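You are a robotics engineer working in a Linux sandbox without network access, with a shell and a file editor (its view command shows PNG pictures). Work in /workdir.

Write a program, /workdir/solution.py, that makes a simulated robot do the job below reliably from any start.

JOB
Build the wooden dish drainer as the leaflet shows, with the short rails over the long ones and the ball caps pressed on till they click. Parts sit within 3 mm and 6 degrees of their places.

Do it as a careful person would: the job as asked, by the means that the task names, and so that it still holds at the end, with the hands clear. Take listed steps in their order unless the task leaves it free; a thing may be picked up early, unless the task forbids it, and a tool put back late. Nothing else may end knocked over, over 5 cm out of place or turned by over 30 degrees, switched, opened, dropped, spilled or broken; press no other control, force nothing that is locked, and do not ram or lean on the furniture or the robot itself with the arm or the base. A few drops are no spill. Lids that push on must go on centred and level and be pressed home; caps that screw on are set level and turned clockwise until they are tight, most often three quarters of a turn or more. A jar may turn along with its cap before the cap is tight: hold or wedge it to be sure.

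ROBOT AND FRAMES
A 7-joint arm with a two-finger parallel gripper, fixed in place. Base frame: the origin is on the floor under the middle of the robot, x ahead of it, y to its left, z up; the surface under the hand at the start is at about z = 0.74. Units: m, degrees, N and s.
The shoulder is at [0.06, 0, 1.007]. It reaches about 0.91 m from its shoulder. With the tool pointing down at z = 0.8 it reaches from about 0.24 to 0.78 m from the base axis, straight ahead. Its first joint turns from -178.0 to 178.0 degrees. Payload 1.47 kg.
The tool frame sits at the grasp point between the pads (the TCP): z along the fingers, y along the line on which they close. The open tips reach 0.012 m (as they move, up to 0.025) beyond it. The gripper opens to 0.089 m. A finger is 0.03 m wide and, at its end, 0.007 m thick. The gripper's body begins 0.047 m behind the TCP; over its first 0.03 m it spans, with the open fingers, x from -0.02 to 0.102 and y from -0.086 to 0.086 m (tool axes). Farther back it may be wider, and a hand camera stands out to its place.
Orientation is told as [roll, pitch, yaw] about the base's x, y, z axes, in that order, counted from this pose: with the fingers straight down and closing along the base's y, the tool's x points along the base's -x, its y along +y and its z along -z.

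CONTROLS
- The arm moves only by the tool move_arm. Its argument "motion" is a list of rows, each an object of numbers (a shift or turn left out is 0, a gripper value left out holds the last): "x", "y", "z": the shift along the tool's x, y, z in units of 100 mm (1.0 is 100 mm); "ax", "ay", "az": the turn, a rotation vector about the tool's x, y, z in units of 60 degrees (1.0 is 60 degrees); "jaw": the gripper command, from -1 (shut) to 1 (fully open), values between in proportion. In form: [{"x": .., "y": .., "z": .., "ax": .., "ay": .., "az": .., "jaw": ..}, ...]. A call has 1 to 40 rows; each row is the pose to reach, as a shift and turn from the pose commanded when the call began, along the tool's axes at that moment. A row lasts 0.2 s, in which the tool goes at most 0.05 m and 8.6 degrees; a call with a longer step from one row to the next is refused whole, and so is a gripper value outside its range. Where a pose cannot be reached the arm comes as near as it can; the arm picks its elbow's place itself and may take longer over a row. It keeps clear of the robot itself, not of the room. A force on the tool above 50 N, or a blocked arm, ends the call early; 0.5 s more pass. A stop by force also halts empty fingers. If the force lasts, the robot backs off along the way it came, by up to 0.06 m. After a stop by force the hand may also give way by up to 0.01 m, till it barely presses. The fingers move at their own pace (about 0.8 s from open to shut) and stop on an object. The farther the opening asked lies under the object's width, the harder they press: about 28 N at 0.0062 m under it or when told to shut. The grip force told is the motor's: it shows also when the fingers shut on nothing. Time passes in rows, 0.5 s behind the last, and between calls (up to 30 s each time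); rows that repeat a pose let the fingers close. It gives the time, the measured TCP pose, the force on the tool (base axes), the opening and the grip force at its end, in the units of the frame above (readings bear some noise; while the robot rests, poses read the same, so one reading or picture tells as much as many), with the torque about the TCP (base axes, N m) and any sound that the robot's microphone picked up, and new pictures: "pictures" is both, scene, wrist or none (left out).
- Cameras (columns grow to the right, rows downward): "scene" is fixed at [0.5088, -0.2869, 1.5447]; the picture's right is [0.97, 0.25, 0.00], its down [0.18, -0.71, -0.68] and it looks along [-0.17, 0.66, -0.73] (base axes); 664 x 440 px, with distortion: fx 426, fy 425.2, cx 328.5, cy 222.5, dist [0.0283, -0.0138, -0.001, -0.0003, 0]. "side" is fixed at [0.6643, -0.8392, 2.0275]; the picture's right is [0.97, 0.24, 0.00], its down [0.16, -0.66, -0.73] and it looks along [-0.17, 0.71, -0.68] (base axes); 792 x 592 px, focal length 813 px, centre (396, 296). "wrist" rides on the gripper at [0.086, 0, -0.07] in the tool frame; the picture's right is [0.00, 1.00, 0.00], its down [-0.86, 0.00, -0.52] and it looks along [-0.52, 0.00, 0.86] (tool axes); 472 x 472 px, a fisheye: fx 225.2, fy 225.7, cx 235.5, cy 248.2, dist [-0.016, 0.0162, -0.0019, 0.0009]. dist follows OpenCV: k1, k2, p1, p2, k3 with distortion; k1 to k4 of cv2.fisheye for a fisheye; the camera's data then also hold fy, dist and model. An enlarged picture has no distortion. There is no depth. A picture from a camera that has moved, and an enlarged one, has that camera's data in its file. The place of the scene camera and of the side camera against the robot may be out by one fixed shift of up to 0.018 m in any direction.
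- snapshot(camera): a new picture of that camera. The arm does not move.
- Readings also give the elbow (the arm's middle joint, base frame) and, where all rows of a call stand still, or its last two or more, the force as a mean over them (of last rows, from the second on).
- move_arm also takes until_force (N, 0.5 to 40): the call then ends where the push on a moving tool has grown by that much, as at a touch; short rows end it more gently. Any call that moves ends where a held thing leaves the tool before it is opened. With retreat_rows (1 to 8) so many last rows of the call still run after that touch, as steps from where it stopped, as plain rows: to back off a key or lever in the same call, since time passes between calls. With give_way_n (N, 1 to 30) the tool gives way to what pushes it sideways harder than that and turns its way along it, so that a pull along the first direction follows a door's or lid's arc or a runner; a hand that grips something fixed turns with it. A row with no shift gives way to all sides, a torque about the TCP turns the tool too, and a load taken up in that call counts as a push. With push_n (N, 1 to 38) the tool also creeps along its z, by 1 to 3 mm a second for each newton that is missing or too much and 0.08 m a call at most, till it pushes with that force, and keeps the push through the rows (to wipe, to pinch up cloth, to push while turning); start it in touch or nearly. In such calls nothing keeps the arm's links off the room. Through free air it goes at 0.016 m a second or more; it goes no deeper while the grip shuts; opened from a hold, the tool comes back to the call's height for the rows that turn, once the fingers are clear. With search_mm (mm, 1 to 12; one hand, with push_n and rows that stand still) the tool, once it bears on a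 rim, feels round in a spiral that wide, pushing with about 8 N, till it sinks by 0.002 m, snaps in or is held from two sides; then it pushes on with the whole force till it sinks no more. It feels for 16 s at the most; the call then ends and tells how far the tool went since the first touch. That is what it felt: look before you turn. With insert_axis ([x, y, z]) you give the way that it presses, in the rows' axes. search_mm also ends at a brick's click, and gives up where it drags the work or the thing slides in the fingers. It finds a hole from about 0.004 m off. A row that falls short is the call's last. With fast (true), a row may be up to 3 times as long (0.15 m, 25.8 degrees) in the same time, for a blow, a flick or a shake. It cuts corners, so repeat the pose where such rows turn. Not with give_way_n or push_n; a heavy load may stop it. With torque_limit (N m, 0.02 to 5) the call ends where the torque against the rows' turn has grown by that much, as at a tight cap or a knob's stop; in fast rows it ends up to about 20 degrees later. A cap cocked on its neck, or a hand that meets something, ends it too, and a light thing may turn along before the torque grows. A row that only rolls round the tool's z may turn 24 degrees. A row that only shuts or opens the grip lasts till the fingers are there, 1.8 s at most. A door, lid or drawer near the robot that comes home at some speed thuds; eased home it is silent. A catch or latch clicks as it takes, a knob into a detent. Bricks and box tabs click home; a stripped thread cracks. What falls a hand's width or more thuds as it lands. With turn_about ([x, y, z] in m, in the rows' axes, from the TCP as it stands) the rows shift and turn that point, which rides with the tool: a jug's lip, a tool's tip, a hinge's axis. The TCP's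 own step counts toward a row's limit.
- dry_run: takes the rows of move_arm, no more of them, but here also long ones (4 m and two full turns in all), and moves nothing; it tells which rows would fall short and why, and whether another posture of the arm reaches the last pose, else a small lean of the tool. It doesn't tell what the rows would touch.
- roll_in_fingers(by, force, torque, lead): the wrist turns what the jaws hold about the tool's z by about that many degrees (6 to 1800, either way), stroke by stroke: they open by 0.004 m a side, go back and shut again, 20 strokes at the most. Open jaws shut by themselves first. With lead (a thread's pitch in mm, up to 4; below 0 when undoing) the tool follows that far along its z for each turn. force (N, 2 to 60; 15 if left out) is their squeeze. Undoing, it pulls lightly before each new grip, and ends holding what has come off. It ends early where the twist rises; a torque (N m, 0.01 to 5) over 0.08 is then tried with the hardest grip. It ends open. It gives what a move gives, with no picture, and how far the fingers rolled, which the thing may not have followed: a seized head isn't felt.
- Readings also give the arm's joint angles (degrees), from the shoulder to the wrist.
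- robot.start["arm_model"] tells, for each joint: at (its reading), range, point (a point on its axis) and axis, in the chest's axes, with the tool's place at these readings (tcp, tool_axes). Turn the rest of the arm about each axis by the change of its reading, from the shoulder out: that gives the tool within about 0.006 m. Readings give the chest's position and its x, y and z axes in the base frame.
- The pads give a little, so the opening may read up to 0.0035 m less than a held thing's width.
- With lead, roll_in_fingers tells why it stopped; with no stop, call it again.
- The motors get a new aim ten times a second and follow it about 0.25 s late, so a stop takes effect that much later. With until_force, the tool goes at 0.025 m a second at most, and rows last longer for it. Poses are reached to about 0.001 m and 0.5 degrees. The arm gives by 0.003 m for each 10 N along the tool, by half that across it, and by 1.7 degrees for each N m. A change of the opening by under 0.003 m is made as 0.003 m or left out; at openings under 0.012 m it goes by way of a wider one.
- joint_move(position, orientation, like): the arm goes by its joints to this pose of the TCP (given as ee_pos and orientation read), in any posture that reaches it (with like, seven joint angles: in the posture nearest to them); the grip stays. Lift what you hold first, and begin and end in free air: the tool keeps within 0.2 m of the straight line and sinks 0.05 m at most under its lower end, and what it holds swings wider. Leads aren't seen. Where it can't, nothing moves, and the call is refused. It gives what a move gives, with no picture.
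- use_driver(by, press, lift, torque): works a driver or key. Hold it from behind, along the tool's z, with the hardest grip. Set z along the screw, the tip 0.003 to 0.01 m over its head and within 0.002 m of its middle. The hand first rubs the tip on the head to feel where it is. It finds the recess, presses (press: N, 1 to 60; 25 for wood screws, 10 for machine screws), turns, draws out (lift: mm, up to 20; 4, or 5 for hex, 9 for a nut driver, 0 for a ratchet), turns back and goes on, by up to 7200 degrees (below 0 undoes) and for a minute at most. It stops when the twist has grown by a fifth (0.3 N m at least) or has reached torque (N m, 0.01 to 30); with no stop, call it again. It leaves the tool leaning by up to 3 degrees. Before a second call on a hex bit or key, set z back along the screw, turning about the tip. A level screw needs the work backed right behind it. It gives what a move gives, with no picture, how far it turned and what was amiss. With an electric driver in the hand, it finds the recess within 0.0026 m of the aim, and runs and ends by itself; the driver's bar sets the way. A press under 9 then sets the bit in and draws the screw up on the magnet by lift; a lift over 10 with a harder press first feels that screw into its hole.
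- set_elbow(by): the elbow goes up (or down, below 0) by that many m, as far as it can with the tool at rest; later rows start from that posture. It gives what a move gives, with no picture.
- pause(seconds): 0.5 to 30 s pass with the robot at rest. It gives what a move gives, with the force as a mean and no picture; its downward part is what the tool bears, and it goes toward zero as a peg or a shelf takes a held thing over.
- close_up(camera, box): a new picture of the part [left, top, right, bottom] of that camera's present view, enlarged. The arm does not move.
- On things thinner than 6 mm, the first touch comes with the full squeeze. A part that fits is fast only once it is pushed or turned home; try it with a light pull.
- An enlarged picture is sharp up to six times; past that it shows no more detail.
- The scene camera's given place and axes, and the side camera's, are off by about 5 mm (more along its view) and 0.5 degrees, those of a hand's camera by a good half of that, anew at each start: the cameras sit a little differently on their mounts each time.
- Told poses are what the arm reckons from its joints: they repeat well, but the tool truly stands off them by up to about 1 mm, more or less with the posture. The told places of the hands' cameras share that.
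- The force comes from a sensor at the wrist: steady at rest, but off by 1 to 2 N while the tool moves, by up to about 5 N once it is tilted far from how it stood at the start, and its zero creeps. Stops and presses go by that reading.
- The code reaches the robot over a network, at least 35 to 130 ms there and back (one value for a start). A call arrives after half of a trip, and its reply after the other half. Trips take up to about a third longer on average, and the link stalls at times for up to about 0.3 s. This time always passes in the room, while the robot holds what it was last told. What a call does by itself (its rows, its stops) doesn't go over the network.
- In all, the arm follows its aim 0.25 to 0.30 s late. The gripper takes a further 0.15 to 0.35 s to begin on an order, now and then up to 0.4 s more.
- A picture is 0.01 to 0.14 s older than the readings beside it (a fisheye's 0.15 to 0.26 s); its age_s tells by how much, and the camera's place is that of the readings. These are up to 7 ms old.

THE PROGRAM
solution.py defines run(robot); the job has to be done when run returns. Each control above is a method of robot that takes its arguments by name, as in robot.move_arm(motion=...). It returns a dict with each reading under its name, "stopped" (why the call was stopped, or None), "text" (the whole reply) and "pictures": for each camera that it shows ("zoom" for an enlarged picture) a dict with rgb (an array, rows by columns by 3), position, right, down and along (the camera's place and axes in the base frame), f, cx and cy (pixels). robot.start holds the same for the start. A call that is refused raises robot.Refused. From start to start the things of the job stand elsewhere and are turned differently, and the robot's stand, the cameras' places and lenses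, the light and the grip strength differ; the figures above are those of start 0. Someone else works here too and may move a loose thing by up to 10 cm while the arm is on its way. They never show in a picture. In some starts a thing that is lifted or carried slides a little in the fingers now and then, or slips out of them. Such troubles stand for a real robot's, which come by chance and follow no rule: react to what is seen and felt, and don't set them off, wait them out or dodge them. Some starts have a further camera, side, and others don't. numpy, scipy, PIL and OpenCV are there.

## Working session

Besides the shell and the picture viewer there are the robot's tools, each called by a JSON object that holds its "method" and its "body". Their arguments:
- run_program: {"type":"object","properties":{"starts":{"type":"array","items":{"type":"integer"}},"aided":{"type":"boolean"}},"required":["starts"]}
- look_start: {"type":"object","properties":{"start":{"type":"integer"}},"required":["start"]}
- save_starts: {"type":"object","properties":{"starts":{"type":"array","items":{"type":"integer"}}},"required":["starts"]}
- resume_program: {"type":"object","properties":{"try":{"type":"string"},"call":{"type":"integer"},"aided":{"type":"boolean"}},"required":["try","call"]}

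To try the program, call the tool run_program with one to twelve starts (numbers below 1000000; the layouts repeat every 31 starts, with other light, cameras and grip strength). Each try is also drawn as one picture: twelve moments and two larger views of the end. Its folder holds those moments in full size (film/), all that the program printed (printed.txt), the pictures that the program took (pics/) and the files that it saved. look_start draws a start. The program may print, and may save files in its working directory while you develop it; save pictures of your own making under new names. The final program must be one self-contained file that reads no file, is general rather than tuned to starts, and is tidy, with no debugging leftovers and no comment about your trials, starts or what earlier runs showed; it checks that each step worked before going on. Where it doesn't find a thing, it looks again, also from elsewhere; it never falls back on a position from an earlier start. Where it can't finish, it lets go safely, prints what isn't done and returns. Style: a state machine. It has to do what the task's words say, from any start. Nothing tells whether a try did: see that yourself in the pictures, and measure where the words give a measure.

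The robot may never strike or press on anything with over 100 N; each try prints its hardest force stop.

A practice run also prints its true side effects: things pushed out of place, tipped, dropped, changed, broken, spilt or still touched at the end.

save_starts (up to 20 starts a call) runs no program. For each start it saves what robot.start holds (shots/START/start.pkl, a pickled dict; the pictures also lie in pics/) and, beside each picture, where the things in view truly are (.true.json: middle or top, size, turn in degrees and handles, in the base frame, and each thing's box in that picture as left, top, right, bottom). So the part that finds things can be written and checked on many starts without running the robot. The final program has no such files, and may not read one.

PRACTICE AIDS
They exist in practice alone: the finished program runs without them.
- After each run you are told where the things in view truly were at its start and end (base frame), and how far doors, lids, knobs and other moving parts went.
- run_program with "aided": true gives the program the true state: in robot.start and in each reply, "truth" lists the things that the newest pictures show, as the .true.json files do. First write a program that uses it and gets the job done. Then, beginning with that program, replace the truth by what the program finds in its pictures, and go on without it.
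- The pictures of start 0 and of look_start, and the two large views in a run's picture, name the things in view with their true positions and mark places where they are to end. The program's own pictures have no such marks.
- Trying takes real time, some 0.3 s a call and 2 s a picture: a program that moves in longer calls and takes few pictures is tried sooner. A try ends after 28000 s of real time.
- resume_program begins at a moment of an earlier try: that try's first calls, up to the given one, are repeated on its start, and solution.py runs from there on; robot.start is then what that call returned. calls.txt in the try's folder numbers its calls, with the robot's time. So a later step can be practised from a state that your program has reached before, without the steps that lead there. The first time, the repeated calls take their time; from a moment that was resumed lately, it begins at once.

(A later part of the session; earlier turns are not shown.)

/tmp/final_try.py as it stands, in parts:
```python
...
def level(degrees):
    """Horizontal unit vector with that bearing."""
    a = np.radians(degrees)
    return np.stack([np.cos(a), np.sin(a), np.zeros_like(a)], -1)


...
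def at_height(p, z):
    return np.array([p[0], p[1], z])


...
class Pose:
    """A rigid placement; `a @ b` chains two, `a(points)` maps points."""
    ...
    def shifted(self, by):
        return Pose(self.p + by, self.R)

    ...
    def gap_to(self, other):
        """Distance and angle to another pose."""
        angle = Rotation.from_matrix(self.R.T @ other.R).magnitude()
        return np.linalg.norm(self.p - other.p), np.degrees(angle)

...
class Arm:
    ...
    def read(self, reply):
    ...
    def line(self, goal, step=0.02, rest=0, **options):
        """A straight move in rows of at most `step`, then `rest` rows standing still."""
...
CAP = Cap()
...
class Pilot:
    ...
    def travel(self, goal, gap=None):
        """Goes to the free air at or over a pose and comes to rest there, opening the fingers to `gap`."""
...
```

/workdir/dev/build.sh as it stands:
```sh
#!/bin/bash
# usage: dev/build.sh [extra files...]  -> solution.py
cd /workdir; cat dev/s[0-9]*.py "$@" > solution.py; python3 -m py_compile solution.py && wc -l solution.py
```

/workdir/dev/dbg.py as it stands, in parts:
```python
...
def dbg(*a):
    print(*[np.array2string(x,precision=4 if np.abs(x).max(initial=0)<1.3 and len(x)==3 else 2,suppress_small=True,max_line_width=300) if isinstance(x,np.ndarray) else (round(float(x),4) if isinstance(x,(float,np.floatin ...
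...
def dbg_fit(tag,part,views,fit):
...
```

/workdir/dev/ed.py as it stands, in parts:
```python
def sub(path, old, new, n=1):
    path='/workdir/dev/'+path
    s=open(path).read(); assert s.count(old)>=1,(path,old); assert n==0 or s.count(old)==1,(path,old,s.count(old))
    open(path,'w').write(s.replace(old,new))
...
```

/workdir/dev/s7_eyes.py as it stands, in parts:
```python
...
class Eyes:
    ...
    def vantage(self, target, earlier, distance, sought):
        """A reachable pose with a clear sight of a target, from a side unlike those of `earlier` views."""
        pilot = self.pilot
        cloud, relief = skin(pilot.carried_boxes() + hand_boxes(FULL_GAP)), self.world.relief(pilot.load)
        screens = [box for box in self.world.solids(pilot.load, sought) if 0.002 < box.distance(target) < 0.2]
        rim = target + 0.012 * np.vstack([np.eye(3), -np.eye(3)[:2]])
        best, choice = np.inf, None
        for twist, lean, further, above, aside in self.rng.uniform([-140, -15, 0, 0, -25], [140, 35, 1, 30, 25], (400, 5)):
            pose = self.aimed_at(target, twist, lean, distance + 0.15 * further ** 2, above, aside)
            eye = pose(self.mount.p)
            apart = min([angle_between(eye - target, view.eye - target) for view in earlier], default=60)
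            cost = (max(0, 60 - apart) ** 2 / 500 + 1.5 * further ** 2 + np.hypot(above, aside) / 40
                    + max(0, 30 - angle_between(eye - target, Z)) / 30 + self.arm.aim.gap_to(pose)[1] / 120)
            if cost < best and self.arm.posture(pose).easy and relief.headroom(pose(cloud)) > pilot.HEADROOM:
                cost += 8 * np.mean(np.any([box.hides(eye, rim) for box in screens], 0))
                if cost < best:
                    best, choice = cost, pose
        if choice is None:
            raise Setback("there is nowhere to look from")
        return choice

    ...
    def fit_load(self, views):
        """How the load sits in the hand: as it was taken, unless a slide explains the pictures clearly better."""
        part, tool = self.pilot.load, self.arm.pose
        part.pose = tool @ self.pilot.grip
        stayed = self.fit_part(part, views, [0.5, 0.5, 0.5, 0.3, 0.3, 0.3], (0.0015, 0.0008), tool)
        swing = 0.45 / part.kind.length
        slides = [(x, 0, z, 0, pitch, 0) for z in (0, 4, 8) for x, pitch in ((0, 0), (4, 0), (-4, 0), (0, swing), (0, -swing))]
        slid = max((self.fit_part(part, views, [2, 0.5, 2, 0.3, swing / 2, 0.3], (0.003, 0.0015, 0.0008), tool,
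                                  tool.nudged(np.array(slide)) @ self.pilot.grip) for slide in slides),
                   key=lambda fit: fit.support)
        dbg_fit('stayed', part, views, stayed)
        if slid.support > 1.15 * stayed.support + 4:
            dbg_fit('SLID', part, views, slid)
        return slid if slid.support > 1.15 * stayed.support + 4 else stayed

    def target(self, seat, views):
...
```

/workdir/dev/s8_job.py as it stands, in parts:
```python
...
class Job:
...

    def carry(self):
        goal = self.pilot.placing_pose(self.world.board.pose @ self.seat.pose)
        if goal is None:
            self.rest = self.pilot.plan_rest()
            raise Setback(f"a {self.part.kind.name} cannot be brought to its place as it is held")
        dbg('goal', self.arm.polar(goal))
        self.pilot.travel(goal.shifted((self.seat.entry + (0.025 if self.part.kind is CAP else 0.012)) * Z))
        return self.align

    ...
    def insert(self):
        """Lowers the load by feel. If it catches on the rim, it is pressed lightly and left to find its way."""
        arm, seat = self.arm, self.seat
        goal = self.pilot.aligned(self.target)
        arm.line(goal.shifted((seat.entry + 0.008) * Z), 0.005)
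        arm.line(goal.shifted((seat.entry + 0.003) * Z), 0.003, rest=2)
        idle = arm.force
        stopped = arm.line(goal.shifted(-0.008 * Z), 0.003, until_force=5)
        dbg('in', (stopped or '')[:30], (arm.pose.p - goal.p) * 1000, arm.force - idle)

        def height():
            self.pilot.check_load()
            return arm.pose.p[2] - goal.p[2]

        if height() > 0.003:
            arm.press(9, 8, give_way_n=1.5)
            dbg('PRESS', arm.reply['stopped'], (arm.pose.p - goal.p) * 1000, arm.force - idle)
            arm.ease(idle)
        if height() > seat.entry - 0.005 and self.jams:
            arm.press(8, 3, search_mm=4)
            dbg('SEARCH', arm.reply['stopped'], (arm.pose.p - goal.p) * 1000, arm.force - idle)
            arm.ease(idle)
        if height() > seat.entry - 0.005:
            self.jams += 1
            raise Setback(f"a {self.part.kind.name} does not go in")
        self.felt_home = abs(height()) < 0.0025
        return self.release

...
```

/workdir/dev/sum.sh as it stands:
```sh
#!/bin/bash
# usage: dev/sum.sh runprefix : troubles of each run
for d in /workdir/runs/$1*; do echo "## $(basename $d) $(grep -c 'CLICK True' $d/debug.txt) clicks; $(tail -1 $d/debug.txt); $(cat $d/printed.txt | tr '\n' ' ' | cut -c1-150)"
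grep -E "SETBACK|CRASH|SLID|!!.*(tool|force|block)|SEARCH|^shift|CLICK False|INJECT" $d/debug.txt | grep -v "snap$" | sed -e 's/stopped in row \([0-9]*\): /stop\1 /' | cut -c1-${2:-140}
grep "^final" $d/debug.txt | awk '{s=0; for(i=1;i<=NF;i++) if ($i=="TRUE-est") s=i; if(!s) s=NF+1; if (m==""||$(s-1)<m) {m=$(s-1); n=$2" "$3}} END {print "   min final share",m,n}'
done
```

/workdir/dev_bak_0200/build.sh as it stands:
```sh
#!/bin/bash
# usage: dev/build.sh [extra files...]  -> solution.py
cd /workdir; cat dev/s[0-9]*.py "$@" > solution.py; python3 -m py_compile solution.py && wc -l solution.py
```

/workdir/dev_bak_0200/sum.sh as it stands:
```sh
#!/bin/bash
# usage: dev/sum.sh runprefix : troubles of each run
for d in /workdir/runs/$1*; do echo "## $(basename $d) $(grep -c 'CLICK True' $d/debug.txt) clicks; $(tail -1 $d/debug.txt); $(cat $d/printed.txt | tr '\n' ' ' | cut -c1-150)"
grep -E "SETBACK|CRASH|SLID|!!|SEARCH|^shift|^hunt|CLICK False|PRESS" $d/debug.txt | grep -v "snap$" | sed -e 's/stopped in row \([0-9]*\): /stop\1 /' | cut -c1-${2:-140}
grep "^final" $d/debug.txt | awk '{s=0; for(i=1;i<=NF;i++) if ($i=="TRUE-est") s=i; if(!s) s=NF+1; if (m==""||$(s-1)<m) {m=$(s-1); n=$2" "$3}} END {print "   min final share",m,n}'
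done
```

View /tmp/m.jpg

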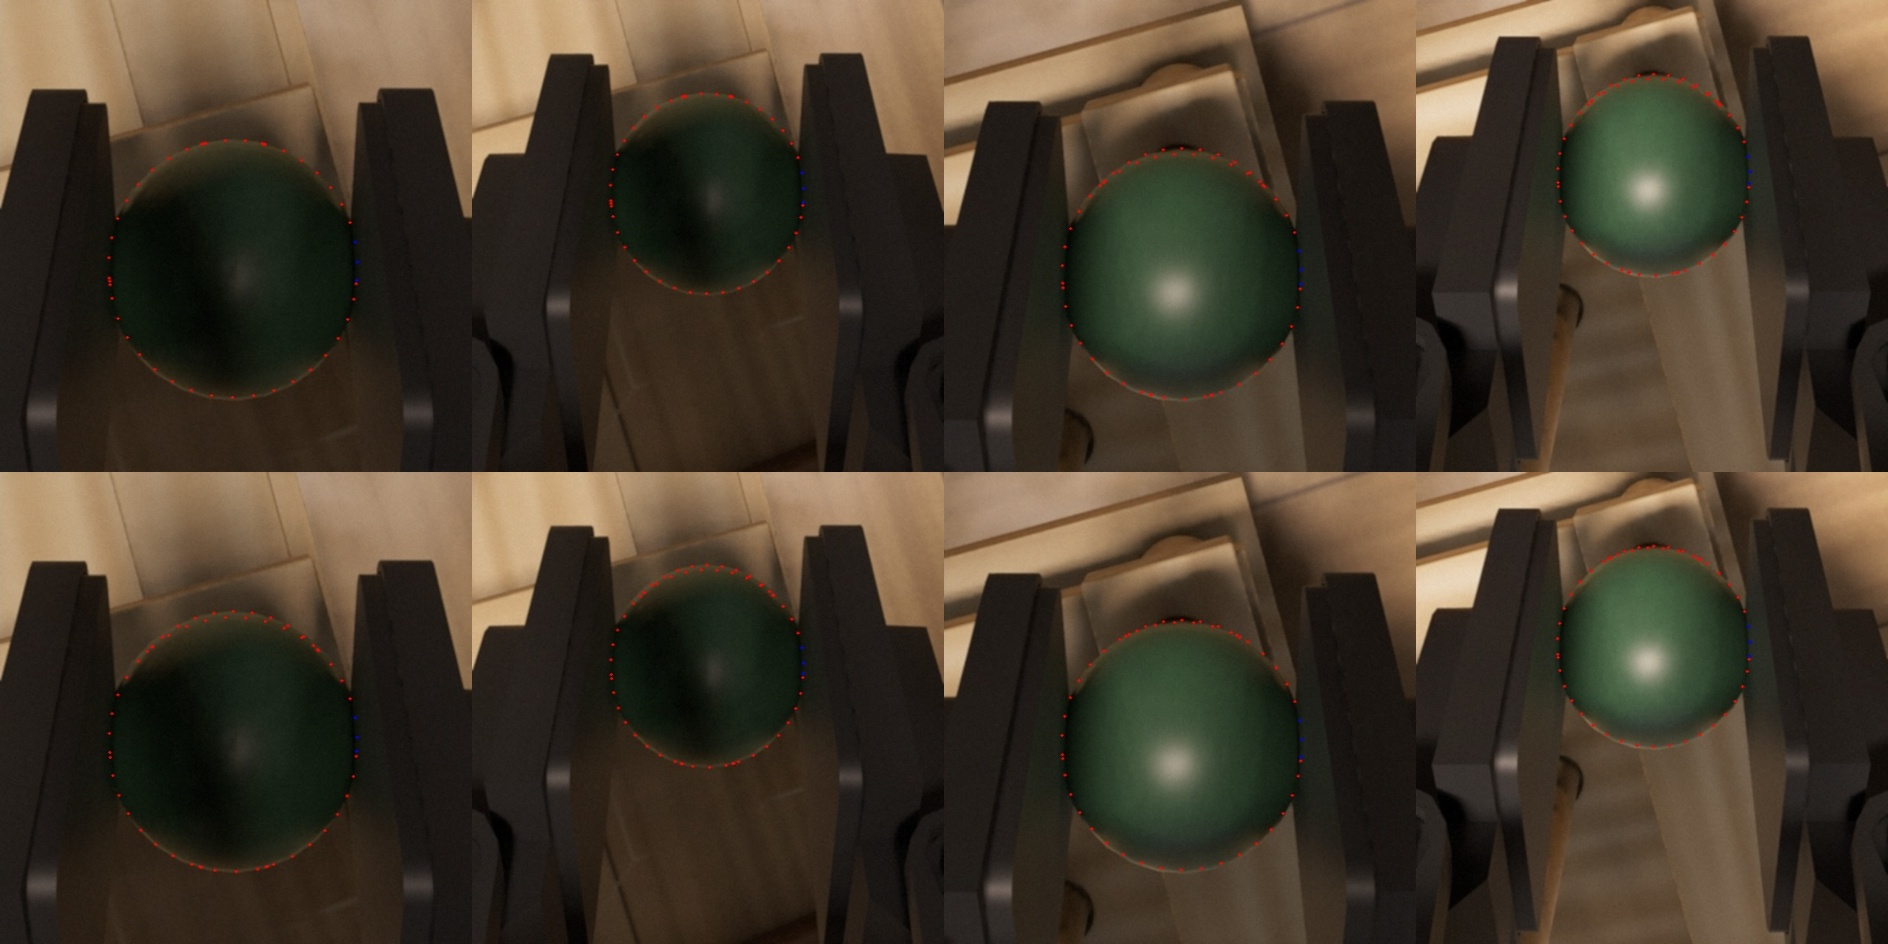

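```bash
cd /workdir && for d in runs/01[78]_* runs/024_*; do grep -B2 "^SLID" $d/debug.txt | grep -E "^(stayed|SLID)" | sed -e "s|^|$(basename $d) |" | cut -c1-150; done; echo; grep -h "^pin" runs/01[78]_*/debug.txt runs/024_*/debug.txt | awk '{print $(NF-1), $NF}' | tr '\n' ';'
```

```text
017_start36 stayed peg [0.3334 0.4922 0.7843] [-0.36 -0.31  0.13 -0.17 -0.27  0.  ] 95 0.5249
017_start36 SLID peg [0.333  0.4913 0.7741] [-0.93 -0.61  2.38 -0.43 -0.47  0.  ] 128 0.6845
017_start36 stayed cutlery pot [0.4712 0.3983 0.848 ] [-0.05 -0.27  0.55  0.36  0.11 -0.01] 188 0.3876
017_start36 SLID cutlery pot [0.471  0.3986 0.8473] [ 0.23 -0.74 -2.71  0.08  0.13  0.01] 242 0.5052
017_start38 stayed long rail [0.5514 0.478  0.8592] [ 0.06 -0.22  0.23  0.01 -0.59 -0.19] 95 0.3045
017_start38 SLID long rail [0.551 0.479 0.856] [ 2.34 -0.16  1.13 -0.04 -2.26  0.18] 208 0.6582
017_start39 stayed cutlery pot [0.4392 0.4626 0.8505] [ 0.94  0.22 -0.55 -0.11 -0.31 -0.  ] 226 0.4612
017_start39 SLID cutlery pot [0.439  0.4628 0.8495] [-3.09  0.27  0.51 -0.07 -0.4   0.  ] 273 0.5571
018_start63 stayed post [ 0.3133 -0.1186  0.785 ] [ 1.15 -0.65 -0.46 -0.37  0.59 -0.01] 79 0.4158
018_start63 SLID post [ 0.3117 -0.1178  0.782 ] [-3.67 -0.61  2.56 -0.46 -0.35 -0.01] 152 0.7876
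018_start63 stayed short rail [ 0.4144 -0.1157  0.861 ] [-0.8  -0.48 -0.4   0.03  1.4  -0.03] 116 0.5472
018_start63 SLID short rail [ 0.415  -0.1158  0.8598] [-1.43 -0.38 -7.89  0.03  4.77 -0.18] 168 0.6512
018_start63 stayed cutlery pot [ 0.413  -0.057   0.8499] [ 0.69 -0.45 -0.27 -0.1  -0.34 -0.01] 234 0.4776
018_start63 SLID cutlery pot [ 0.413  -0.0571  0.8483] [ 0.1  -0.5  -2.63 -0.13  0.03 -0.  ] 296 0.6066
018_start71 stayed peg [0.293  0.4545 0.7956] [-0.03  0.35  0.37 -0.38 -0.09  0.  ] 70 0.3825
018_start71 SLID peg [0.2928 0.4548 0.783 ] [-2.03  0.78  4.91 -0.13 -0.93  0.02] 111 0.5842
018_start71 stayed post [0.3172 0.6477 0.7835] [ 0.63  0.41 -0.08 -0.45  0.34 -0.07] 69 0.3194
018_start71 SLID post [0.3168 0.6467 0.7814] [-0.26  0.67  1.92 -0.15  4.65 -0.02] 142 0.686
018_start73 stayed peg [0.4691 0.0385 0.784 ] [-0.09  0.11 -0.17  0.18  0.19 -0.  ] 111 0.5468
018_start73 SLID peg [0.469  0.0382 0.7704] [-2.46 -0.61  5.35 -0.35 -0.72 -0.02] 148 0.7708
024_start95 stayed ball cap [0.4312 0.1661 0.8648] [-0.65  0.41  0.92 -0.05 -0.08 -0.01] 81 0.6923
024_start95 SLID ball cap [0.4307 0.1646 0.8642] [ 0.34  0.43  0.45 -0.06  7.11 -0.04] 105 0.7778
024_start95 stayed ball cap [0.4317 0.167  0.8666] [ 0.15 -0.19 -0.14  0.02  0.05  0.01] 86 0.6667
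024_start95 SLID ball cap [0.4315 0.1665 0.8662] [ 1.85 -0.17 -0.75  0.03  4.49  0.03] 107 0.6257
024_start95 stayed ball cap [0.4304 0.1677 0.8659] [ 0.63  0.06  0.35  0.05 -0.02  0.02] 85 0.5152
024_start95 SLID ball cap [0.4307 0.1677 0.8664] [ 2.56  0.06 -3.51  0.02 -3.07 -0.02] 106 0.6667
024_start95 stayed ball cap [0.4311 0.1667 0.867 ] [ 0.46 -0.11 -0.98  0.    0.06 -0.  ] 84 0.5957
024_start95 SLID ball cap [0.4323 0.166  0.8667] [ 3.94 -0.01 -1.04  0.01 -1.45 -0.  ] 110 0.7801
024_start98 stayed ball cap [0.2621 0.4846 0.8653] [ 0.69  0.21 -0.2  -0.07  0.12  0.  ] 59 0.285
024_start98 SLID ball cap [0.2615 0.4811 0.8679] [ 1.9   0.64 -2.68 -0.31 -1.31 -0.02] 121 0.6505

97 0.8151;77 0.6638;0 0.0;65 0.6842;19 0.6333;80 0.6838;91 0.8198;67 0.7976;63 0.6429;85 0.7203;40 0.7407;54 0.6429;77 0.8191;75 0.6466;53 0.5521;64 0.6737;70 0.7692;69 0.7667;52 0.6047;63 0.6632;77 0.8556;73 0.7019;65 0.6311;52 0.619;54 0.9;84 0.7241;73 0.6134;0 0.0;75 0.7282;56 0.5957;88 0.7273;61 0.7922;86 0.7679;67 0.7701;60 0.75;90 0.7759;76 0.6387;0 0.0;0 0.0;70 0.6931;76 0.6333;78 0.65;0 0.0;0 0.0;15 0.7143;0 0.0;65 0.6771;69 0.7753;69 0.75;51 0.6071;75 0.7282;15 0.5769;81 0.6864;70 0.7;62 0.6667;67 0.6979;95 0.7917;80 0.7547;58 0.6905;
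```

```bash
cd /workdir && python3 - <<'E'
import glob,re,collections
import numpy as np
S=collections.defaultdict(list)
for f in sorted(glob.glob('runs/01[78]_*/debug.txt')+glob.glob('runs/024_*/debug.txt')):
    L=open(f).read().split('\n')
    for i,l in enumerate(L):
        if l.startswith('== insert'):
            kind=re.match(r'== insert (\D+) ',l).group(1)
            j=i+1; ev=[]
            while j<len(L) and not L[j].startswith('=='): ev.append(L[j].split()[0] if L[j].split() else ''); j+=1
            S[kind].append(('P' if 'PRESS' in ev else '')+('S' if 'SEARCH' in ev else '')+('X' if 'SETBACK' in ev else '') or 'ok')
for k,v in S.items(): print(k,collections.Counter(v))
E
grep -h "^final" runs/024_*/debug.txt | awk '{s=0; for(i=1;i<=NF;i++) if ($i=="TRUE-est") s=i; if(!s) s=NF+1; if ($(s-1)<0.36) print}' | cut -c1-150
```

```text
peg Counter({'ok': 98, 'P': 12})
post Counter({'ok': 40, 'P': 25})
long rail Counter({'ok': 32, 'PX': 1, 'PSX': 1})
short rail Counter({'ok': 28})
ball cap Counter({'ok': 27, 'P': 26, 'PX': 3, 'PS': 1})
cutlery pot Counter({'ok': 13})
final post [-1.29  0.08  0.69 -0.03 -0.42  0.  ] 3 0.25 TRUE-est [ 0.7 -1.8 -1.2] tilt 0 yaw 1.0
final cutlery pot [ 0.39  0.6   0.17  0.35 -0.13  0.  ] 184 0.337 TRUE-est [-0.9 -0.1 -0.2] tilt 0 yaw 114.0
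final post [-0.09  0.03 -0.32 -0.01 -0.04  0.  ] 1 0.0833 TRUE-est [-0.5 -0.2 -0.2] tilt 0 yaw -70.0
```

```bash
cd /workdir && cat dev/ed.py && python3 - <<'E'
import os
os.chdir('/workdir/dev')
def sub(f,a,b):
    s=open(f).read(); assert s.count(a)==1,(f,a,s.count(a)); open(f,'w').write(s.replace(a,b))
sub('s7_eyes.py','''        swing = 0.45 / part.kind.length
        slides = [(x, 0, z, 0, pitch, 0) for z in (0, 4, 8) for x, pitch in ((0, 0), (4, 0), (-4, 0), (0, swing), (0, -swing))]
''','''        swing = 0 if part.kind is CAP else 0.45 / part.kind.length
        slides = {(x, 0, z, 0, pitch, 0) for z in (0, 4, 8)
                  for x, pitch in ((0, 0), (4, 0), (-4, 0), (0, swing), (0, -swing))}
''')
sub('s7_eyes.py','''        if slid.support > 1.15 * stayed.support + 4:
            dbg_fit('SLID', part, views, slid)
        return slid if slid.support > 1.15 * stayed.support + 4 else stayed
''','''        has_slid = slid.support > 1.15 * stayed.support + 4 and slid.share > 1.15 * stayed.share
        if has_slid:
            dbg_fit('SLID', part, views, slid)
        return slid if has_slid else stayed
''')
sub('s7_eyes.py','''        for twist, lean, further, above, aside in self.rng.uniform([-140, -15, 0, 0, -25], [140, 35, 1, 30, 25], (400, 5)):
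''','''        trials = self.rng.uniform([-140, -15, 0, 0, -25], [140, 35, 1, 30, 25], (400, 5))
        for twist, lean, further, above, aside in trials:
''')
sub('s8_job.py','''    def carry(self):
        goal =''','''    def carry(self):
        """Brings the load over its seat. A cap stops a little short of it, so that it does not hide its pin."""
        goal =''')
sub('s8_job.py','''        self.pilot.travel(goal.shifted((self.seat.entry + (0.025 if self.part.kind is CAP else 0.012)) * Z))
''','''        standoff = 0.025 * Z - 0.018 * level(goal.yaw) if self.part.kind is CAP else 0.012 * Z
        self.pilot.travel(goal.shifted(self.seat.entry * Z + standoff))
''')
sub('s8_job.py','''        arm.line(goal.shifted((seat.entry + 0.008) * Z), 0.005)
        arm.line(goal.shifted((seat.entry + 0.003) * Z), 0.003, rest=2)
''','''        arm.line(Pose(at_height(goal.p, arm.aim.p[2] - 0.002), goal.R), 0.005)
        arm.line(goal.shifted((seat.entry + 0.003) * Z), 0.004, rest=2)
        dbg('over', (arm.pose.p - arm.aim.p) * 1000, arm.pose.gap_to(arm.aim)[1])
''')
E
dev/build.sh dev/dbg.py
```

```text
def sub(path, old, new, n=1):
    path='/workdir/dev/'+path
    s=open(path).read(); assert s.count(old)>=1,(path,old); assert n==0 or s.count(old)==1,(path,old,s.count(old))
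    open(path,'w').write(s.replace(old,new))
def between(path,a,b,new):
    path='/workdir/dev/'+path
    s=open(path).read(); i=s.index(a); j=s.index(b,i+1) if b else len(s); open(path,'w').write(s[:i]+new+s[j:])
2190 solution.py
```

{"method": "run_program", "body": {"starts": [99,100,101,102,103,104], "aided": true}}

```text
start 99: the program ran to its end; ended at 882 s after 497 calls; force stops 0; side effects: none; picture: runs/025_start99/film.png
truly, at the start (base frame, m): drilled drainer board middle [0.421, 0.444, 0.752], turned -43.0 degrees; plate peg middle [0.569, 0.223, 0.807], turned -45.0 degrees; plate peg middle [0.619, 0.173, 0.807], turned -45.0 degrees; plate peg middle [0.668, 0.124, 0.807], turned -45.0 degrees; plate peg middle [0.612, 0.265, 0.807], turned -45.0 degrees; plate peg middle [0.661, 0.216, 0.807], turned -45.0 degrees; plate peg middle [0.711, 0.166, 0.807], turned -45.0 degrees; corner post middle [0.656, 0.334, 0.8], turned -45.0 degrees; corner post middle [0.697, 0.293, 0.8], turned -45.0 degrees; corner post middle [0.738, 0.252, 0.8], turned -45.0 degrees; corner post middle [0.779, 0.211, 0.8], turned -45.0 degrees; long rail middle [0.122, 0.734, 0.767], turned 36.0 degrees; short rail middle [0.155, 0.689, 0.767], turned 36.0 degrees; long rail middle [0.188, 0.644, 0.767], turned 36.0 degrees; short rail middle [0.221, 0.598, 0.767], turned 36.0 degrees; cutlery pot middle [0.578, 0.08, 0.807], turned -171.0 degrees
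truly, at the end (base frame, m): drilled drainer board middle [0.421, 0.445, 0.752], turned -43.0 degrees; plate peg middle [0.416, 0.504, 0.801], turned 32.0 degrees; plate peg middle [0.33, 0.475, 0.801], turned 2.0 degrees; plate peg middle [0.395, 0.415, 0.801], turned 47.0 degrees; plate peg middle [0.384, 0.534, 0.801], turned -13.0 degrees; plate peg middle [0.449, 0.474, 0.801], turned 47.0 degrees; plate peg middle [0.362, 0.445, 0.801], turned 48.0 degrees; corner post middle [0.394, 0.609, 0.794], turned 47.0 degrees; corner post middle [0.588, 0.43, 0.794], turned 20.0 degrees; corner post middle [0.255, 0.46, 0.794], turned 17.0 degrees; corner post middle [0.449, 0.28, 0.794], turned -87.0 degrees; long rail middle [0.352, 0.37, 0.815], turned 137.0 degrees; short rail middle [0.519, 0.355, 0.825], turned 47.0 degrees; long rail middle [0.491, 0.52, 0.815], turned 137.0 degrees; short rail middle [0.325, 0.534, 0.825], turned 47.0 degrees; cutlery pot middle [0.476, 0.396, 0.801], turned 131.0 degrees
Not done: a ball cap did not click.

start 100: the program ran to its end; ended at 913 s after 482 calls; force stops 0; side effects: none; picture: runs/025_start100/film.png
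truly, at the start (base frame, m): drilled drainer board middle [0.474, 0.413, 0.752], turned -49.0 degrees; plate peg middle [0.605, 0.187, 0.807], turned -45.0 degrees; plate peg middle [0.654, 0.138, 0.807], turned -45.0 degrees; plate peg middle [0.704, 0.088, 0.807], turned -45.0 degrees; plate peg middle [0.647, 0.23, 0.807], turned -45.0 degrees; plate peg middle [0.697, 0.18, 0.807], turned -45.0 degrees; plate peg middle [0.746, 0.131, 0.807], turned -45.0 degrees; corner post middle [0.692, 0.298, 0.8], turned -45.0 degrees; corner post middle [0.733, 0.257, 0.8], turned -45.0 degrees; corner post middle [0.774, 0.216, 0.8], turned -45.0 degrees; corner post middle [0.815, 0.175, 0.8], turned -45.0 degrees; long rail middle [0.17, 0.682, 0.767], turned 41.0 degrees; short rail middle [0.207, 0.64, 0.767], turned 41.0 degrees; long rail middle [0.243, 0.597, 0.767], turned 41.0 degrees; short rail middle [0.28, 0.555, 0.767], turned 41.0 degrees; cutlery pot middle [0.633, 0.032, 0.807], turned -45.0 degrees
truly, at the end (base frame, m): drilled drainer board middle [0.474, 0.413, 0.752], turned -49.0 degrees; plate peg middle [0.475, 0.472, 0.801], turned 41.0 degrees; plate peg middle [0.386, 0.454, 0.801], turned -5.0 degrees; plate peg middle [0.444, 0.387, 0.801], turned 41.0 degrees; plate peg middle [0.447, 0.506, 0.801], turned -4.0 degrees; plate peg middle [0.504, 0.439, 0.801], turned 41.0 degrees; plate peg middle [0.415, 0.42, 0.801], turned 56.0 degrees; corner post middle [0.465, 0.58, 0.794], turned 86.0 degrees; corner post middle [0.638, 0.38, 0.794], turned -4.0 degrees; corner post middle [0.311, 0.447, 0.794], turned -50.0 degrees; corner post middle [0.483, 0.246, 0.794], turned -93.0 degrees; long rail middle [0.397, 0.347, 0.815],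 turned 131.0 degrees; short rail middle [0.56, 0.313, 0.825], turned 41.0 degrees; long rail middle [0.551, 0.48, 0.815], turned 131.0 degrees; short rail middle [0.388, 0.513, 0.825], turned 41.0 degrees; cutlery pot middle [0.522, 0.359, 0.801], turned -95.0 degrees
The dish drainer is built.

start 101: the program ran to its end; ended at 839 s after 470 calls; force stops 0; side effects: none; picture: runs/025_start101/film.png
truly, at the start (base frame, m): drilled drainer board middle [0.38, 0.508, 0.752], turned -38.0 degrees; plate peg middle [0.499, 0.293, 0.807], turned -45.0 degrees; plate peg middle [0.548, 0.244, 0.807], turned -45.0 degrees; plate peg middle [0.598, 0.194, 0.807], turned -45.0 degrees; plate peg middle [0.541, 0.336, 0.807], turned -45.0 degrees; plate peg middle [0.59, 0.286, 0.807], turned -45.0 degrees; plate peg middle [0.64, 0.237, 0.807], turned -45.0 degrees; corner post middle [0.585, 0.404, 0.8], turned -45.0 degrees; corner post middle [0.626, 0.363, 0.8], turned -45.0 degrees; corner post middle [0.668, 0.322, 0.8], turned -45.0 degrees; corner post middle [0.709, 0.281, 0.8], turned -45.0 degrees; long rail middle [0.041, 0.748, 0.767], turned 46.0 degrees; short rail middle [0.081, 0.709, 0.767], turned 46.0 degrees; long rail middle [0.121, 0.669, 0.767], turned 46.0 degrees; short rail middle [0.161, 0.63, 0.767], turned 46.0 degrees; cutlery pot middle [0.543, 0.164, 0.807], turned -77.0 degrees
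truly, at the end (base frame, m): drilled drainer board middle [0.38, 0.508, 0.752], turned -38.0 degrees; plate peg middle [0.37, 0.566, 0.801], turned 36.0 degrees; plate peg middle [0.286, 0.53, 0.801], turned -53.0 degrees; plate peg middle [0.356, 0.476, 0.801], turned 52.0 degrees; plate peg middle [0.335, 0.593, 0.801], turned -8.0 degrees; plate peg middle [0.405, 0.539, 0.801], turned 37.0 degrees; plate peg middle [0.321, 0.503, 0.801], turned 52.0 degrees; corner post middle [0.339, 0.67, 0.794], turned 53.0 degrees; corner post middle [0.547, 0.507, 0.794], turned 38.0 degrees; corner post middle [0.213, 0.509, 0.794], turned 53.0 degrees; corner post middle [0.421, 0.346, 0.794], turned -40.0 degrees; long rail middle [0.317, 0.427, 0.815], turned 142.0 degrees; short rail middle [0.484, 0.426, 0.825], turned 52.0 degrees; long rail middle [0.444, 0.589, 0.815], turned 142.0 degrees; short rail middle [0.276, 0.589, 0.825], turned 52.0 degrees; cutlery pot middle [0.437, 0.463, 0.801], turned -130.0 degrees
The dish drainer is built.

start 102: the program ran to its end; ended at 898 s after 499 calls; force stops 0; side effects: none; picture: runs/025_start102/film.png
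truly, at the start (base frame, m): drilled drainer board middle [0.32, 0.48, 0.752], turned -51.0 degrees; plate peg middle [0.499, 0.293, 0.807], turned -45.0 degrees; plate peg middle [0.548, 0.244, 0.807], turned -45.0 degrees; plate peg middle [0.598, 0.194, 0.807], turned -45.0 degrees; plate peg middle [0.541, 0.336, 0.807], turned -45.0 degrees; plate peg middle [0.59, 0.286, 0.807], turned -45.0 degrees; plate peg middle [0.64, 0.237, 0.807], turned -45.0 degrees; corner post middle [0.586, 0.404, 0.8], turned -45.0 degrees; corner post middle [0.627, 0.363, 0.8], turned -45.0 degrees; corner post middle [0.668, 0.322, 0.8], turned -45.0 degrees; corner post middle [0.709, 0.281, 0.8], turned -45.0 degrees; long rail middle [0.051, 0.762, 0.767], turned 42.0 degrees; short rail middle [0.088, 0.721, 0.767], turned 42.0 degrees; long rail middle [0.125, 0.679, 0.767], turned 42.0 degrees; short rail middle [0.162, 0.637, 0.767], turned 42.0 degrees; cutlery pot middle [0.528, 0.181, 0.807], turned 105.0 degrees
truly, at the end (base frame, m): drilled drainer board middle [0.32, 0.48, 0.752], turned -51.0 degrees; plate peg middle [0.294, 0.574, 0.801], turned -6.0 degrees; plate peg middle [0.351, 0.506, 0.801], turned -6.0 degrees; plate peg middle [0.261, 0.489, 0.801], turned 24.0 degrees; plate peg middle [0.322, 0.54, 0.801], turned 25.0 degrees; plate peg middle [0.233, 0.523, 0.801], turned -6.0 degrees; plate peg middle [0.289, 0.455, 0.801], turned 40.0 degrees; corner post middle [0.315, 0.647, 0.794], turned 55.0 degrees; corner post middle [0.483, 0.443, 0.794], turned 25.0 degrees; corner post middle [0.157, 0.518, 0.794], turned 40.0 degrees; corner post middle [0.325, 0.314, 0.794], turned 39.0 degrees; long rail middle [0.241, 0.416, 0.815], turned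 129.0 degrees; short rail middle [0.403, 0.379, 0.825], turned -141.0 degrees; long rail middle [0.399, 0.546, 0.815], turned 129.0 degrees; short rail middle [0.236, 0.583, 0.825], turned 39.0 degrees; cutlery pot middle [0.366, 0.426, 0.801], turned -141.0 degrees
The dish drainer is built.

start 103: the program ran to its end; ended at 1208 s after 616 calls; force stops 0; side effects: none; picture: runs/025_start103/film.png
truly, at the start (base frame, m): drilled drainer board middle [0.531, 0.138, 0.752], turned -98.0 degrees; plate peg middle [0.46, -0.095, 0.807], turned -90.0 degrees; plate peg middle [0.46, -0.165, 0.807], turned -90.0 degrees; plate peg middle [0.46, -0.235, 0.807], turned -90.0 degrees; plate peg middle [0.52, -0.095, 0.807], turned -90.0 degrees; plate peg middle [0.52, -0.165, 0.807], turned -90.0 degrees; plate peg middle [0.52, -0.235, 0.807], turned -90.0 degrees; corner post middle [0.6, -0.078, 0.8], turned -90.0 degrees; corner post middle [0.6, -0.136, 0.8], turned -90.0 degrees; corner post middle [0.6, -0.194, 0.8], turned -90.0 degrees; corner post middle [0.6, -0.252, 0.8], turned -90.0 degrees; long rail middle [0.505, 0.591, 0.767], turned -11.0 degrees; short rail middle [0.494, 0.536, 0.767], turned -11.0 degrees; long rail middle [0.484, 0.481, 0.767], turned -11.0 degrees; short rail middle [0.473, 0.426, 0.767], turned -11.0 degrees; cutlery pot middle [0.37, -0.225, 0.807], turned -90.0 degrees
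truly, at the end (base frame, m): drilled drainer board middle [0.531, 0.138, 0.752], turned -98.0 degrees; plate peg middle [0.577, 0.176, 0.801], turned -25.0 degrees; plate peg middle [0.504, 0.231, 0.801], turned -53.0 degrees; plate peg middle [0.491, 0.144, 0.801], turned -8.0 degrees; plate peg middle [0.583, 0.219, 0.801], turned -53.0 degrees; plate peg middle [0.571, 0.132, 0.801], turned -23.0 degrees; plate peg middle [0.498, 0.187, 0.801], turned -6.0 degrees; corner post middle [0.651, 0.254, 0.794], turned 10.0 degrees; corner post middle [0.613, -0.007, 0.794], turned -23.0 degrees; corner post middle [0.449, 0.283, 0.794], turned 82.0 degrees; corner post middle [0.411, 0.022, 0.794], turned -52.0 degrees; long rail middle [0.431, 0.153, 0.815], turned 82.0 degrees; short rail middle [0.513, 0.007, 0.825], turned 171.0 degrees; long rail middle [0.633, 0.123, 0.815], turned -98.0 degrees; short rail middle [0.55, 0.269, 0.825], turned -9.0 degrees; cutlery pot middle [0.522, 0.067, 0.801], turned 20.0 degrees
The dish drainer is built.

start 104: the program ran to its end; ended at 983 s after 530 calls; force stops 0; side effects: none; picture: runs/025_start104/film.png
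truly, at the start (base frame, m): drilled drainer board middle [0.51, -0.05, 0.752], turned -90.0 degrees; plate peg middle [0.46, -0.295, 0.807], turned -90.0 degrees; plate peg middle [0.46, -0.365, 0.807], turned -90.0 degrees; plate peg middle [0.46, -0.435, 0.807], turned -90.0 degrees; plate peg middle [0.52, -0.295, 0.807], turned -90.0 degrees; plate peg middle [0.52, -0.365, 0.807], turned -90.0 degrees; plate peg middle [0.52, -0.435, 0.807], turned -90.0 degrees; corner post middle [0.6, -0.278, 0.8], turned -90.0 degrees; corner post middle [0.6, -0.336, 0.8], turned -90.0 degrees; corner post middle [0.6, -0.394, 0.8], turned -90.0 degrees; corner post middle [0.6, -0.452, 0.8], turned -90.0 degrees; long rail middle [0.488, 0.346, 0.767], turned -1.0 degrees; short rail middle [0.487, 0.29, 0.767], turned -1.0 degrees; long rail middle [0.486, 0.234, 0.767], turned -1.0 degrees; short rail middle [0.485, 0.178, 0.767], turned -1.0 degrees; cutlery pot middle [0.359, -0.393, 0.807], turned 150.0 degrees
truly, at the end (base frame, m): drilled drainer board middle [0.51, -0.05, 0.752], turned -90.0 degrees; plate peg middle [0.55, -0.006, 0.801], turned -120.0 degrees; plate peg middle [0.47, 0.038, 0.801], turned -45.0 degrees; plate peg middle [0.47, -0.05, 0.801], turned -105.0 degrees; plate peg middle [0.55, 0.038, 0.801], turned -60.0 degrees; plate peg middle [0.55, -0.05, 0.801], turned -120.0 degrees; plate peg middle [0.47, -0.006, 0.801], turned -120.0 degrees; corner post middle [0.612, 0.082, 0.794], turned 1.0 degrees; corner post middle [0.612, -0.182, 0.794], turned -30.0 degrees; corner post middle [0.408, 0.082, 0.794], turned 1.0 degrees; corner post middle [0.408, -0.182, 0.794], turned 0.0 degrees; long rail middle [0.408, -0.05, 0.815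], turned -90.0 degrees; short rail middle [0.51, -0.183, 0.825], turned 0.0 degrees; long rail middle [0.613, -0.05, 0.815], turned -90.0 degrees; short rail middle [0.511, 0.082, 0.825], turned 0.0 degrees; cutlery pot middle [0.509, -0.123, 0.801], turned 117.0 degrees
The dish drainer is built.
```

```bash
cd /workdir && dev/sum.sh 025; grep -n -B22 -A30 -m1 "CLICK False" runs/025_start99/debug.txt | cut -c1-170
```

```text
## 025_start100 4 clicks; cpu 135.6631 calls 482; The dish drainer is built. 
   min final share 0.4231 cutlery pot
## 025_start101 4 clicks; cpu 132.6071 calls 470; The dish drainer is built. 
   min final share 0.4176 cutlery pot
## 025_start102 4 clicks; cpu 143.7719 calls 499; The dish drainer is built. 
SLID ball cap [0.3127 0.6292 0.8627] [-1.96 -0.56  2.4   0.11  0.    0.05] 130 0.7879
   min final share 0.3004 cutlery pot
## 025_start103 4 clicks; cpu 231.7741 calls 616; The dish drainer is built. 
   !! call 237 move_arm stop5 the held thing left the tool; the commanded pose is now the measured one None
SETBACK Setback('stop5 the held thing left the tool; the commanded pose is now the measured one') 
shift 11.666 [ 59.91   0.67   0.8    3.15   1.42 -65.77] 0.042
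shift 9.9261 [-43.09   0.5    0.77  -8.92  12.11 134.57] 0.044
SETBACK Setback('a ball cap is not where it was') 
shift 71.234 [-26.23   0.68   0.77 -11.59  -9.96 130.4 ] 0.044
shift 5.7996 [-23.51   0.6    0.8  -59.25   6.21 -95.99] 0.044
   min final share 0.3636 cutlery pot
## 025_start104 4 clicks; cpu 180.3747 calls 530; The dish drainer is built. 
shift 12.845 [ -11.55    0.62    0.77  -13.27   14.97 -138.45] 0.044
shift 26.7376 [  5.35   0.3    0.77 -11.95   1.12 174.65] 0.044
   min final share 0.3672 cutlery pot
## 025_start99 3 clicks; cpu 132.5747 calls 497; Not done: a ball cap did not click. 
CLICK False [4.75 5.34 3.3 ] [-2.69 -0.58 32.01]
CLICK False [3.85 5.64 3.3 ] [-2.37 -0.83 31.68]
CLICK False [4.25 5.24 3.3 ] [-1.83 -0.69 31.79]
   min final share 0.3478 post [
361-approach ball cap [0.3736 0.2654 0.7392] [-0.02  0.12  0.    0.    0.    0.  ] 38 0.5758
362-   pic 34 tilt 0.0 
363-== pick ball cap 587.2 [ 24.6   6.6  16.2 127.   -2.7  56.4  -2.7]
364-down None [-0.0723 -0.4634 -0.0258] [-1.   0.7  0.3]
365-shut 0.0255 [-0.88  0.48  0.29] [-0.08 -0.13  0.  ]
366-== carry ball cap 597.0 [ 24.6   7.8  16.4 127.1  -3.5  55.7  -1.6]
367-goal [ 39.98   0.68   0.86  -9.12  -3.84 112.27]
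368-== align ball cap 602.2 [ 27.4  46.4  23.9  65.1 -28.6  69.8 -98.6]
369-board [ 0.0001 -0.2494  0.    ] 0.162 117 0.4661
370-stayed ball cap [0.6029 0.4205 0.8651] [-1.01 -0.43  1.26  0.05 -0.35  0.01] 155 0.7828
371-   pic 35 tilt 0.6 
372-pin post [0.5857 0.43   0.748 ] [ 0.13 -0.7   0.   -0.24  0.3   0.  ] 54 0.5625
373-   pic 36 tilt 0.4 TRUE-est [ 1.   0.1 -0.5] tilt 0 yaw 18.0
374-== insert ball cap 602.2 [ 27.4  46.4  23.9  65.1 -28.6  69.8 -98.6]
375-over [-0.0459 -0.1214  0.3503] 0.1246
376-in stopped in row 5: the force on [0.65 0.78 9.05] [-0.24 -0.27  0.66]
377-PRESS None [-0.05  1.18  2.85] [-0.96 -0.13  5.52]
378-== release ball cap 615.0 [ 27.8  46.9  23.9  69.5 -28.8  65.9 -96. ]
379-== choose ball cap 618.5 [ 28.1  45.3  24.5  66.4 -27.8  70.4 -97.3]
380-   state at call 361 seated 16
381-== press_cap ball cap 618.5 [ 28.1  45.3  24.5  66.4 -27.8  70.4 -97.3]
382-touch [ 0.35 -0.06  3.8 ] False
383:CLICK False [4.75 5.34 3.3 ] [-2.69 -0.58 32.01]
384-== choose ball cap 641.7 [35.1 48.3  7.8 57.8 -6.  74.2  9.1]
385-   state at call 372 seated 16
386-== press_cap ball cap 641.7 [35.1 48.3  7.8 57.8 -6.  74.2  9.1]
387-touch [0.25 0.14 4.  ] False
388-CLICK False [3.85 5.64 3.3 ] [-2.37 -0.83 31.68]
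389-== choose ball cap 660.7 [35.2 48.4  7.7 57.7 -6.  74.3  9.6]
390-   state at call 383 seated 16
391-== press_cap ball cap 660.7 [35.2 48.4  7.7 57.7 -6.  74.3  9.6]
392-touch [ 0.35 -0.36  3.9 ] False
393-CLICK False [4.25 5.24 3.3 ] [-1.83 -0.69 31.79]
394-== choose ball cap 679.6 [35.1 48.5  7.8 57.5 -6.1 74.4  9.1]
395-   state at call 394 seated 16
396-== study ball cap 679.6 [35.1 48.5  7.8 57.5 -6.1 74.4  9.1]
397-ball [0.6594 0.0126 0.753 ] 0.8
398-ball [0.6594 0.0126 0.753 ] 0.7972
399-ball [0.6594 0.0096 0.753 ] 0.8
400-measure 0.8724 [(0.87, 1), (0.82, 9), (0.8, 9), (0.79, 11), (0.77, 7), (0.76, 16), (0.75, 8)] [0.03 0.04 0.05 0.55 0.5  0.  ]
401-study ball cap [0.6599 0.0114 0.7391] [-0.01  0.17  0.1  -1.39 -0.95  0.  ] 248 0.6263
402-   pic 37 tilt 1.4 
403-== choose ball cap 695.3 [ 38.7  54.7 -26.2  65.2  -5.   82.  125.6]
404-   state at call 403 seated 16
405-== approach ball cap 695.3 [ 38.7  54.7 -26.2  65.2  -5.   82.  125.6]
406-hold 5.4216 [  1.08   0.6    0.77   0.    -0.   -46.08] 0.044
407-approach ball cap [0.6602 0.0108 0.7391] [ 0.08 -0.36  0.    0.    0.    0.  ] 79 0.5896
408-   pic 38 tilt 0.0 
409-== pick ball cap 707.2 [  9.5  35.3 -10.2  94.3   7.5  51.2  41.4]
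410-down None [-0.5318  0.1421 -0.1395] [-0.6 -0.3  0.1]
411-shut 0.0255 [-0.69 -0.1   0.3 ] [ 0.04 -0.08  0.  ]
412-== carry ball cap 714.7 [  9.5  35.3 -10.2  94.4   7.5  51.2  41.4]
413-goal [67.12  0.5   0.86 -0.19  0.12 -4.62]
```

```bash
cd /workdir && sed -n 345,362p runs/025_start99/debug.txt | cut -c1-190; ls runs/025_start99/pics | tail -22; ls runs/025_start99/film; python3 -c "
import cv2,numpy as np
d='runs/025_start99/'
ims=[cv2.imread(d+f'f{n:03d}.jpg') for n in (33,34,35)]
print([i.shape for i in ims])
W=1416
cv2.imwrite('/tmp/m.jpg',np.vstack([np.pad(i,((0,0),(0,W-i.shape[1]),(0,0))) for i in ims]))
"
```

```text
   !! call 326 move_arm None snap
CLICK True [ 1.81  3.47 -2.43] [-0.62 -2.3  17.17]
== choose ball cap 559.7 [ 38.5  44.4  34.5  73.8 -27.4  59.6  12.8]
   state at call 331 seated 15
== study ball cap 560.7 [ 41.3  43.1  30.   74.  -23.5  58.7  10.9]
ball [0.3744 0.2646 0.753 ] 0.8
ball [0.3744 0.2646 0.753 ] 0.7973
ball [0.3714 0.2646 0.753 ] 0.8
board [-0.6  -1.54  0.  ] -0.0302 142 0.4641
measure 0.8325 [(0.83, 3), (0.78, 8), (0.78, 12), (0.78, 11), (0.76, 29), (0.76, 15), (0.76, 168)] [0.03 0.03 0.07 0.63 0.62 0.  ]
study ball cap [0.3737 0.2655 0.7392] [-0.09 -0.03  0.12  0.26 -1.94  0.  ] 217 0.5741
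   pic 33 tilt 1.1 
== choose ball cap 574.5 [   6.8    4.5    9.4  141.3   32.    53.4 -140.7]
   state at call 341 seated 15
== approach ball cap 574.5 [   6.8    4.5    9.4  141.3   32.    53.4 -140.7]
hold 9.3885 [40.36  0.42  0.77 -0.81  9.97  4.64] 0.044
approach ball cap [0.3736 0.2654 0.7392] [-0.02  0.12  0.    0.    0.    0.  ] 38 0.5758
   pic 34 tilt 0.0 
520_zoom.json
520_zoom.png
523_wrist.json
523_wrist.png
524_zoom.json
524_zoom.png
530_wrist.json
530_wrist.png
531_zoom.json
531_zoom.png
532_zoom.json
532_zoom.png
538_wrist.json
538_wrist.png
539_zoom.json
539_zoom.png
541_wrist.json
541_wrist.png
543_wrist.json
543_wrist.png
545_wrist.json
545_wrist.png
00_0s.png
01_26s.png
02_88s.png
03_117s.png
04_150s.png
05_209s.png
06_264s.png
07_369s.png
08_463s.png
09_576s.png
10_790s.png
11_882s.png
[(472, 1416, 3), (472, 944, 3), (472, 1416, 3)]
```

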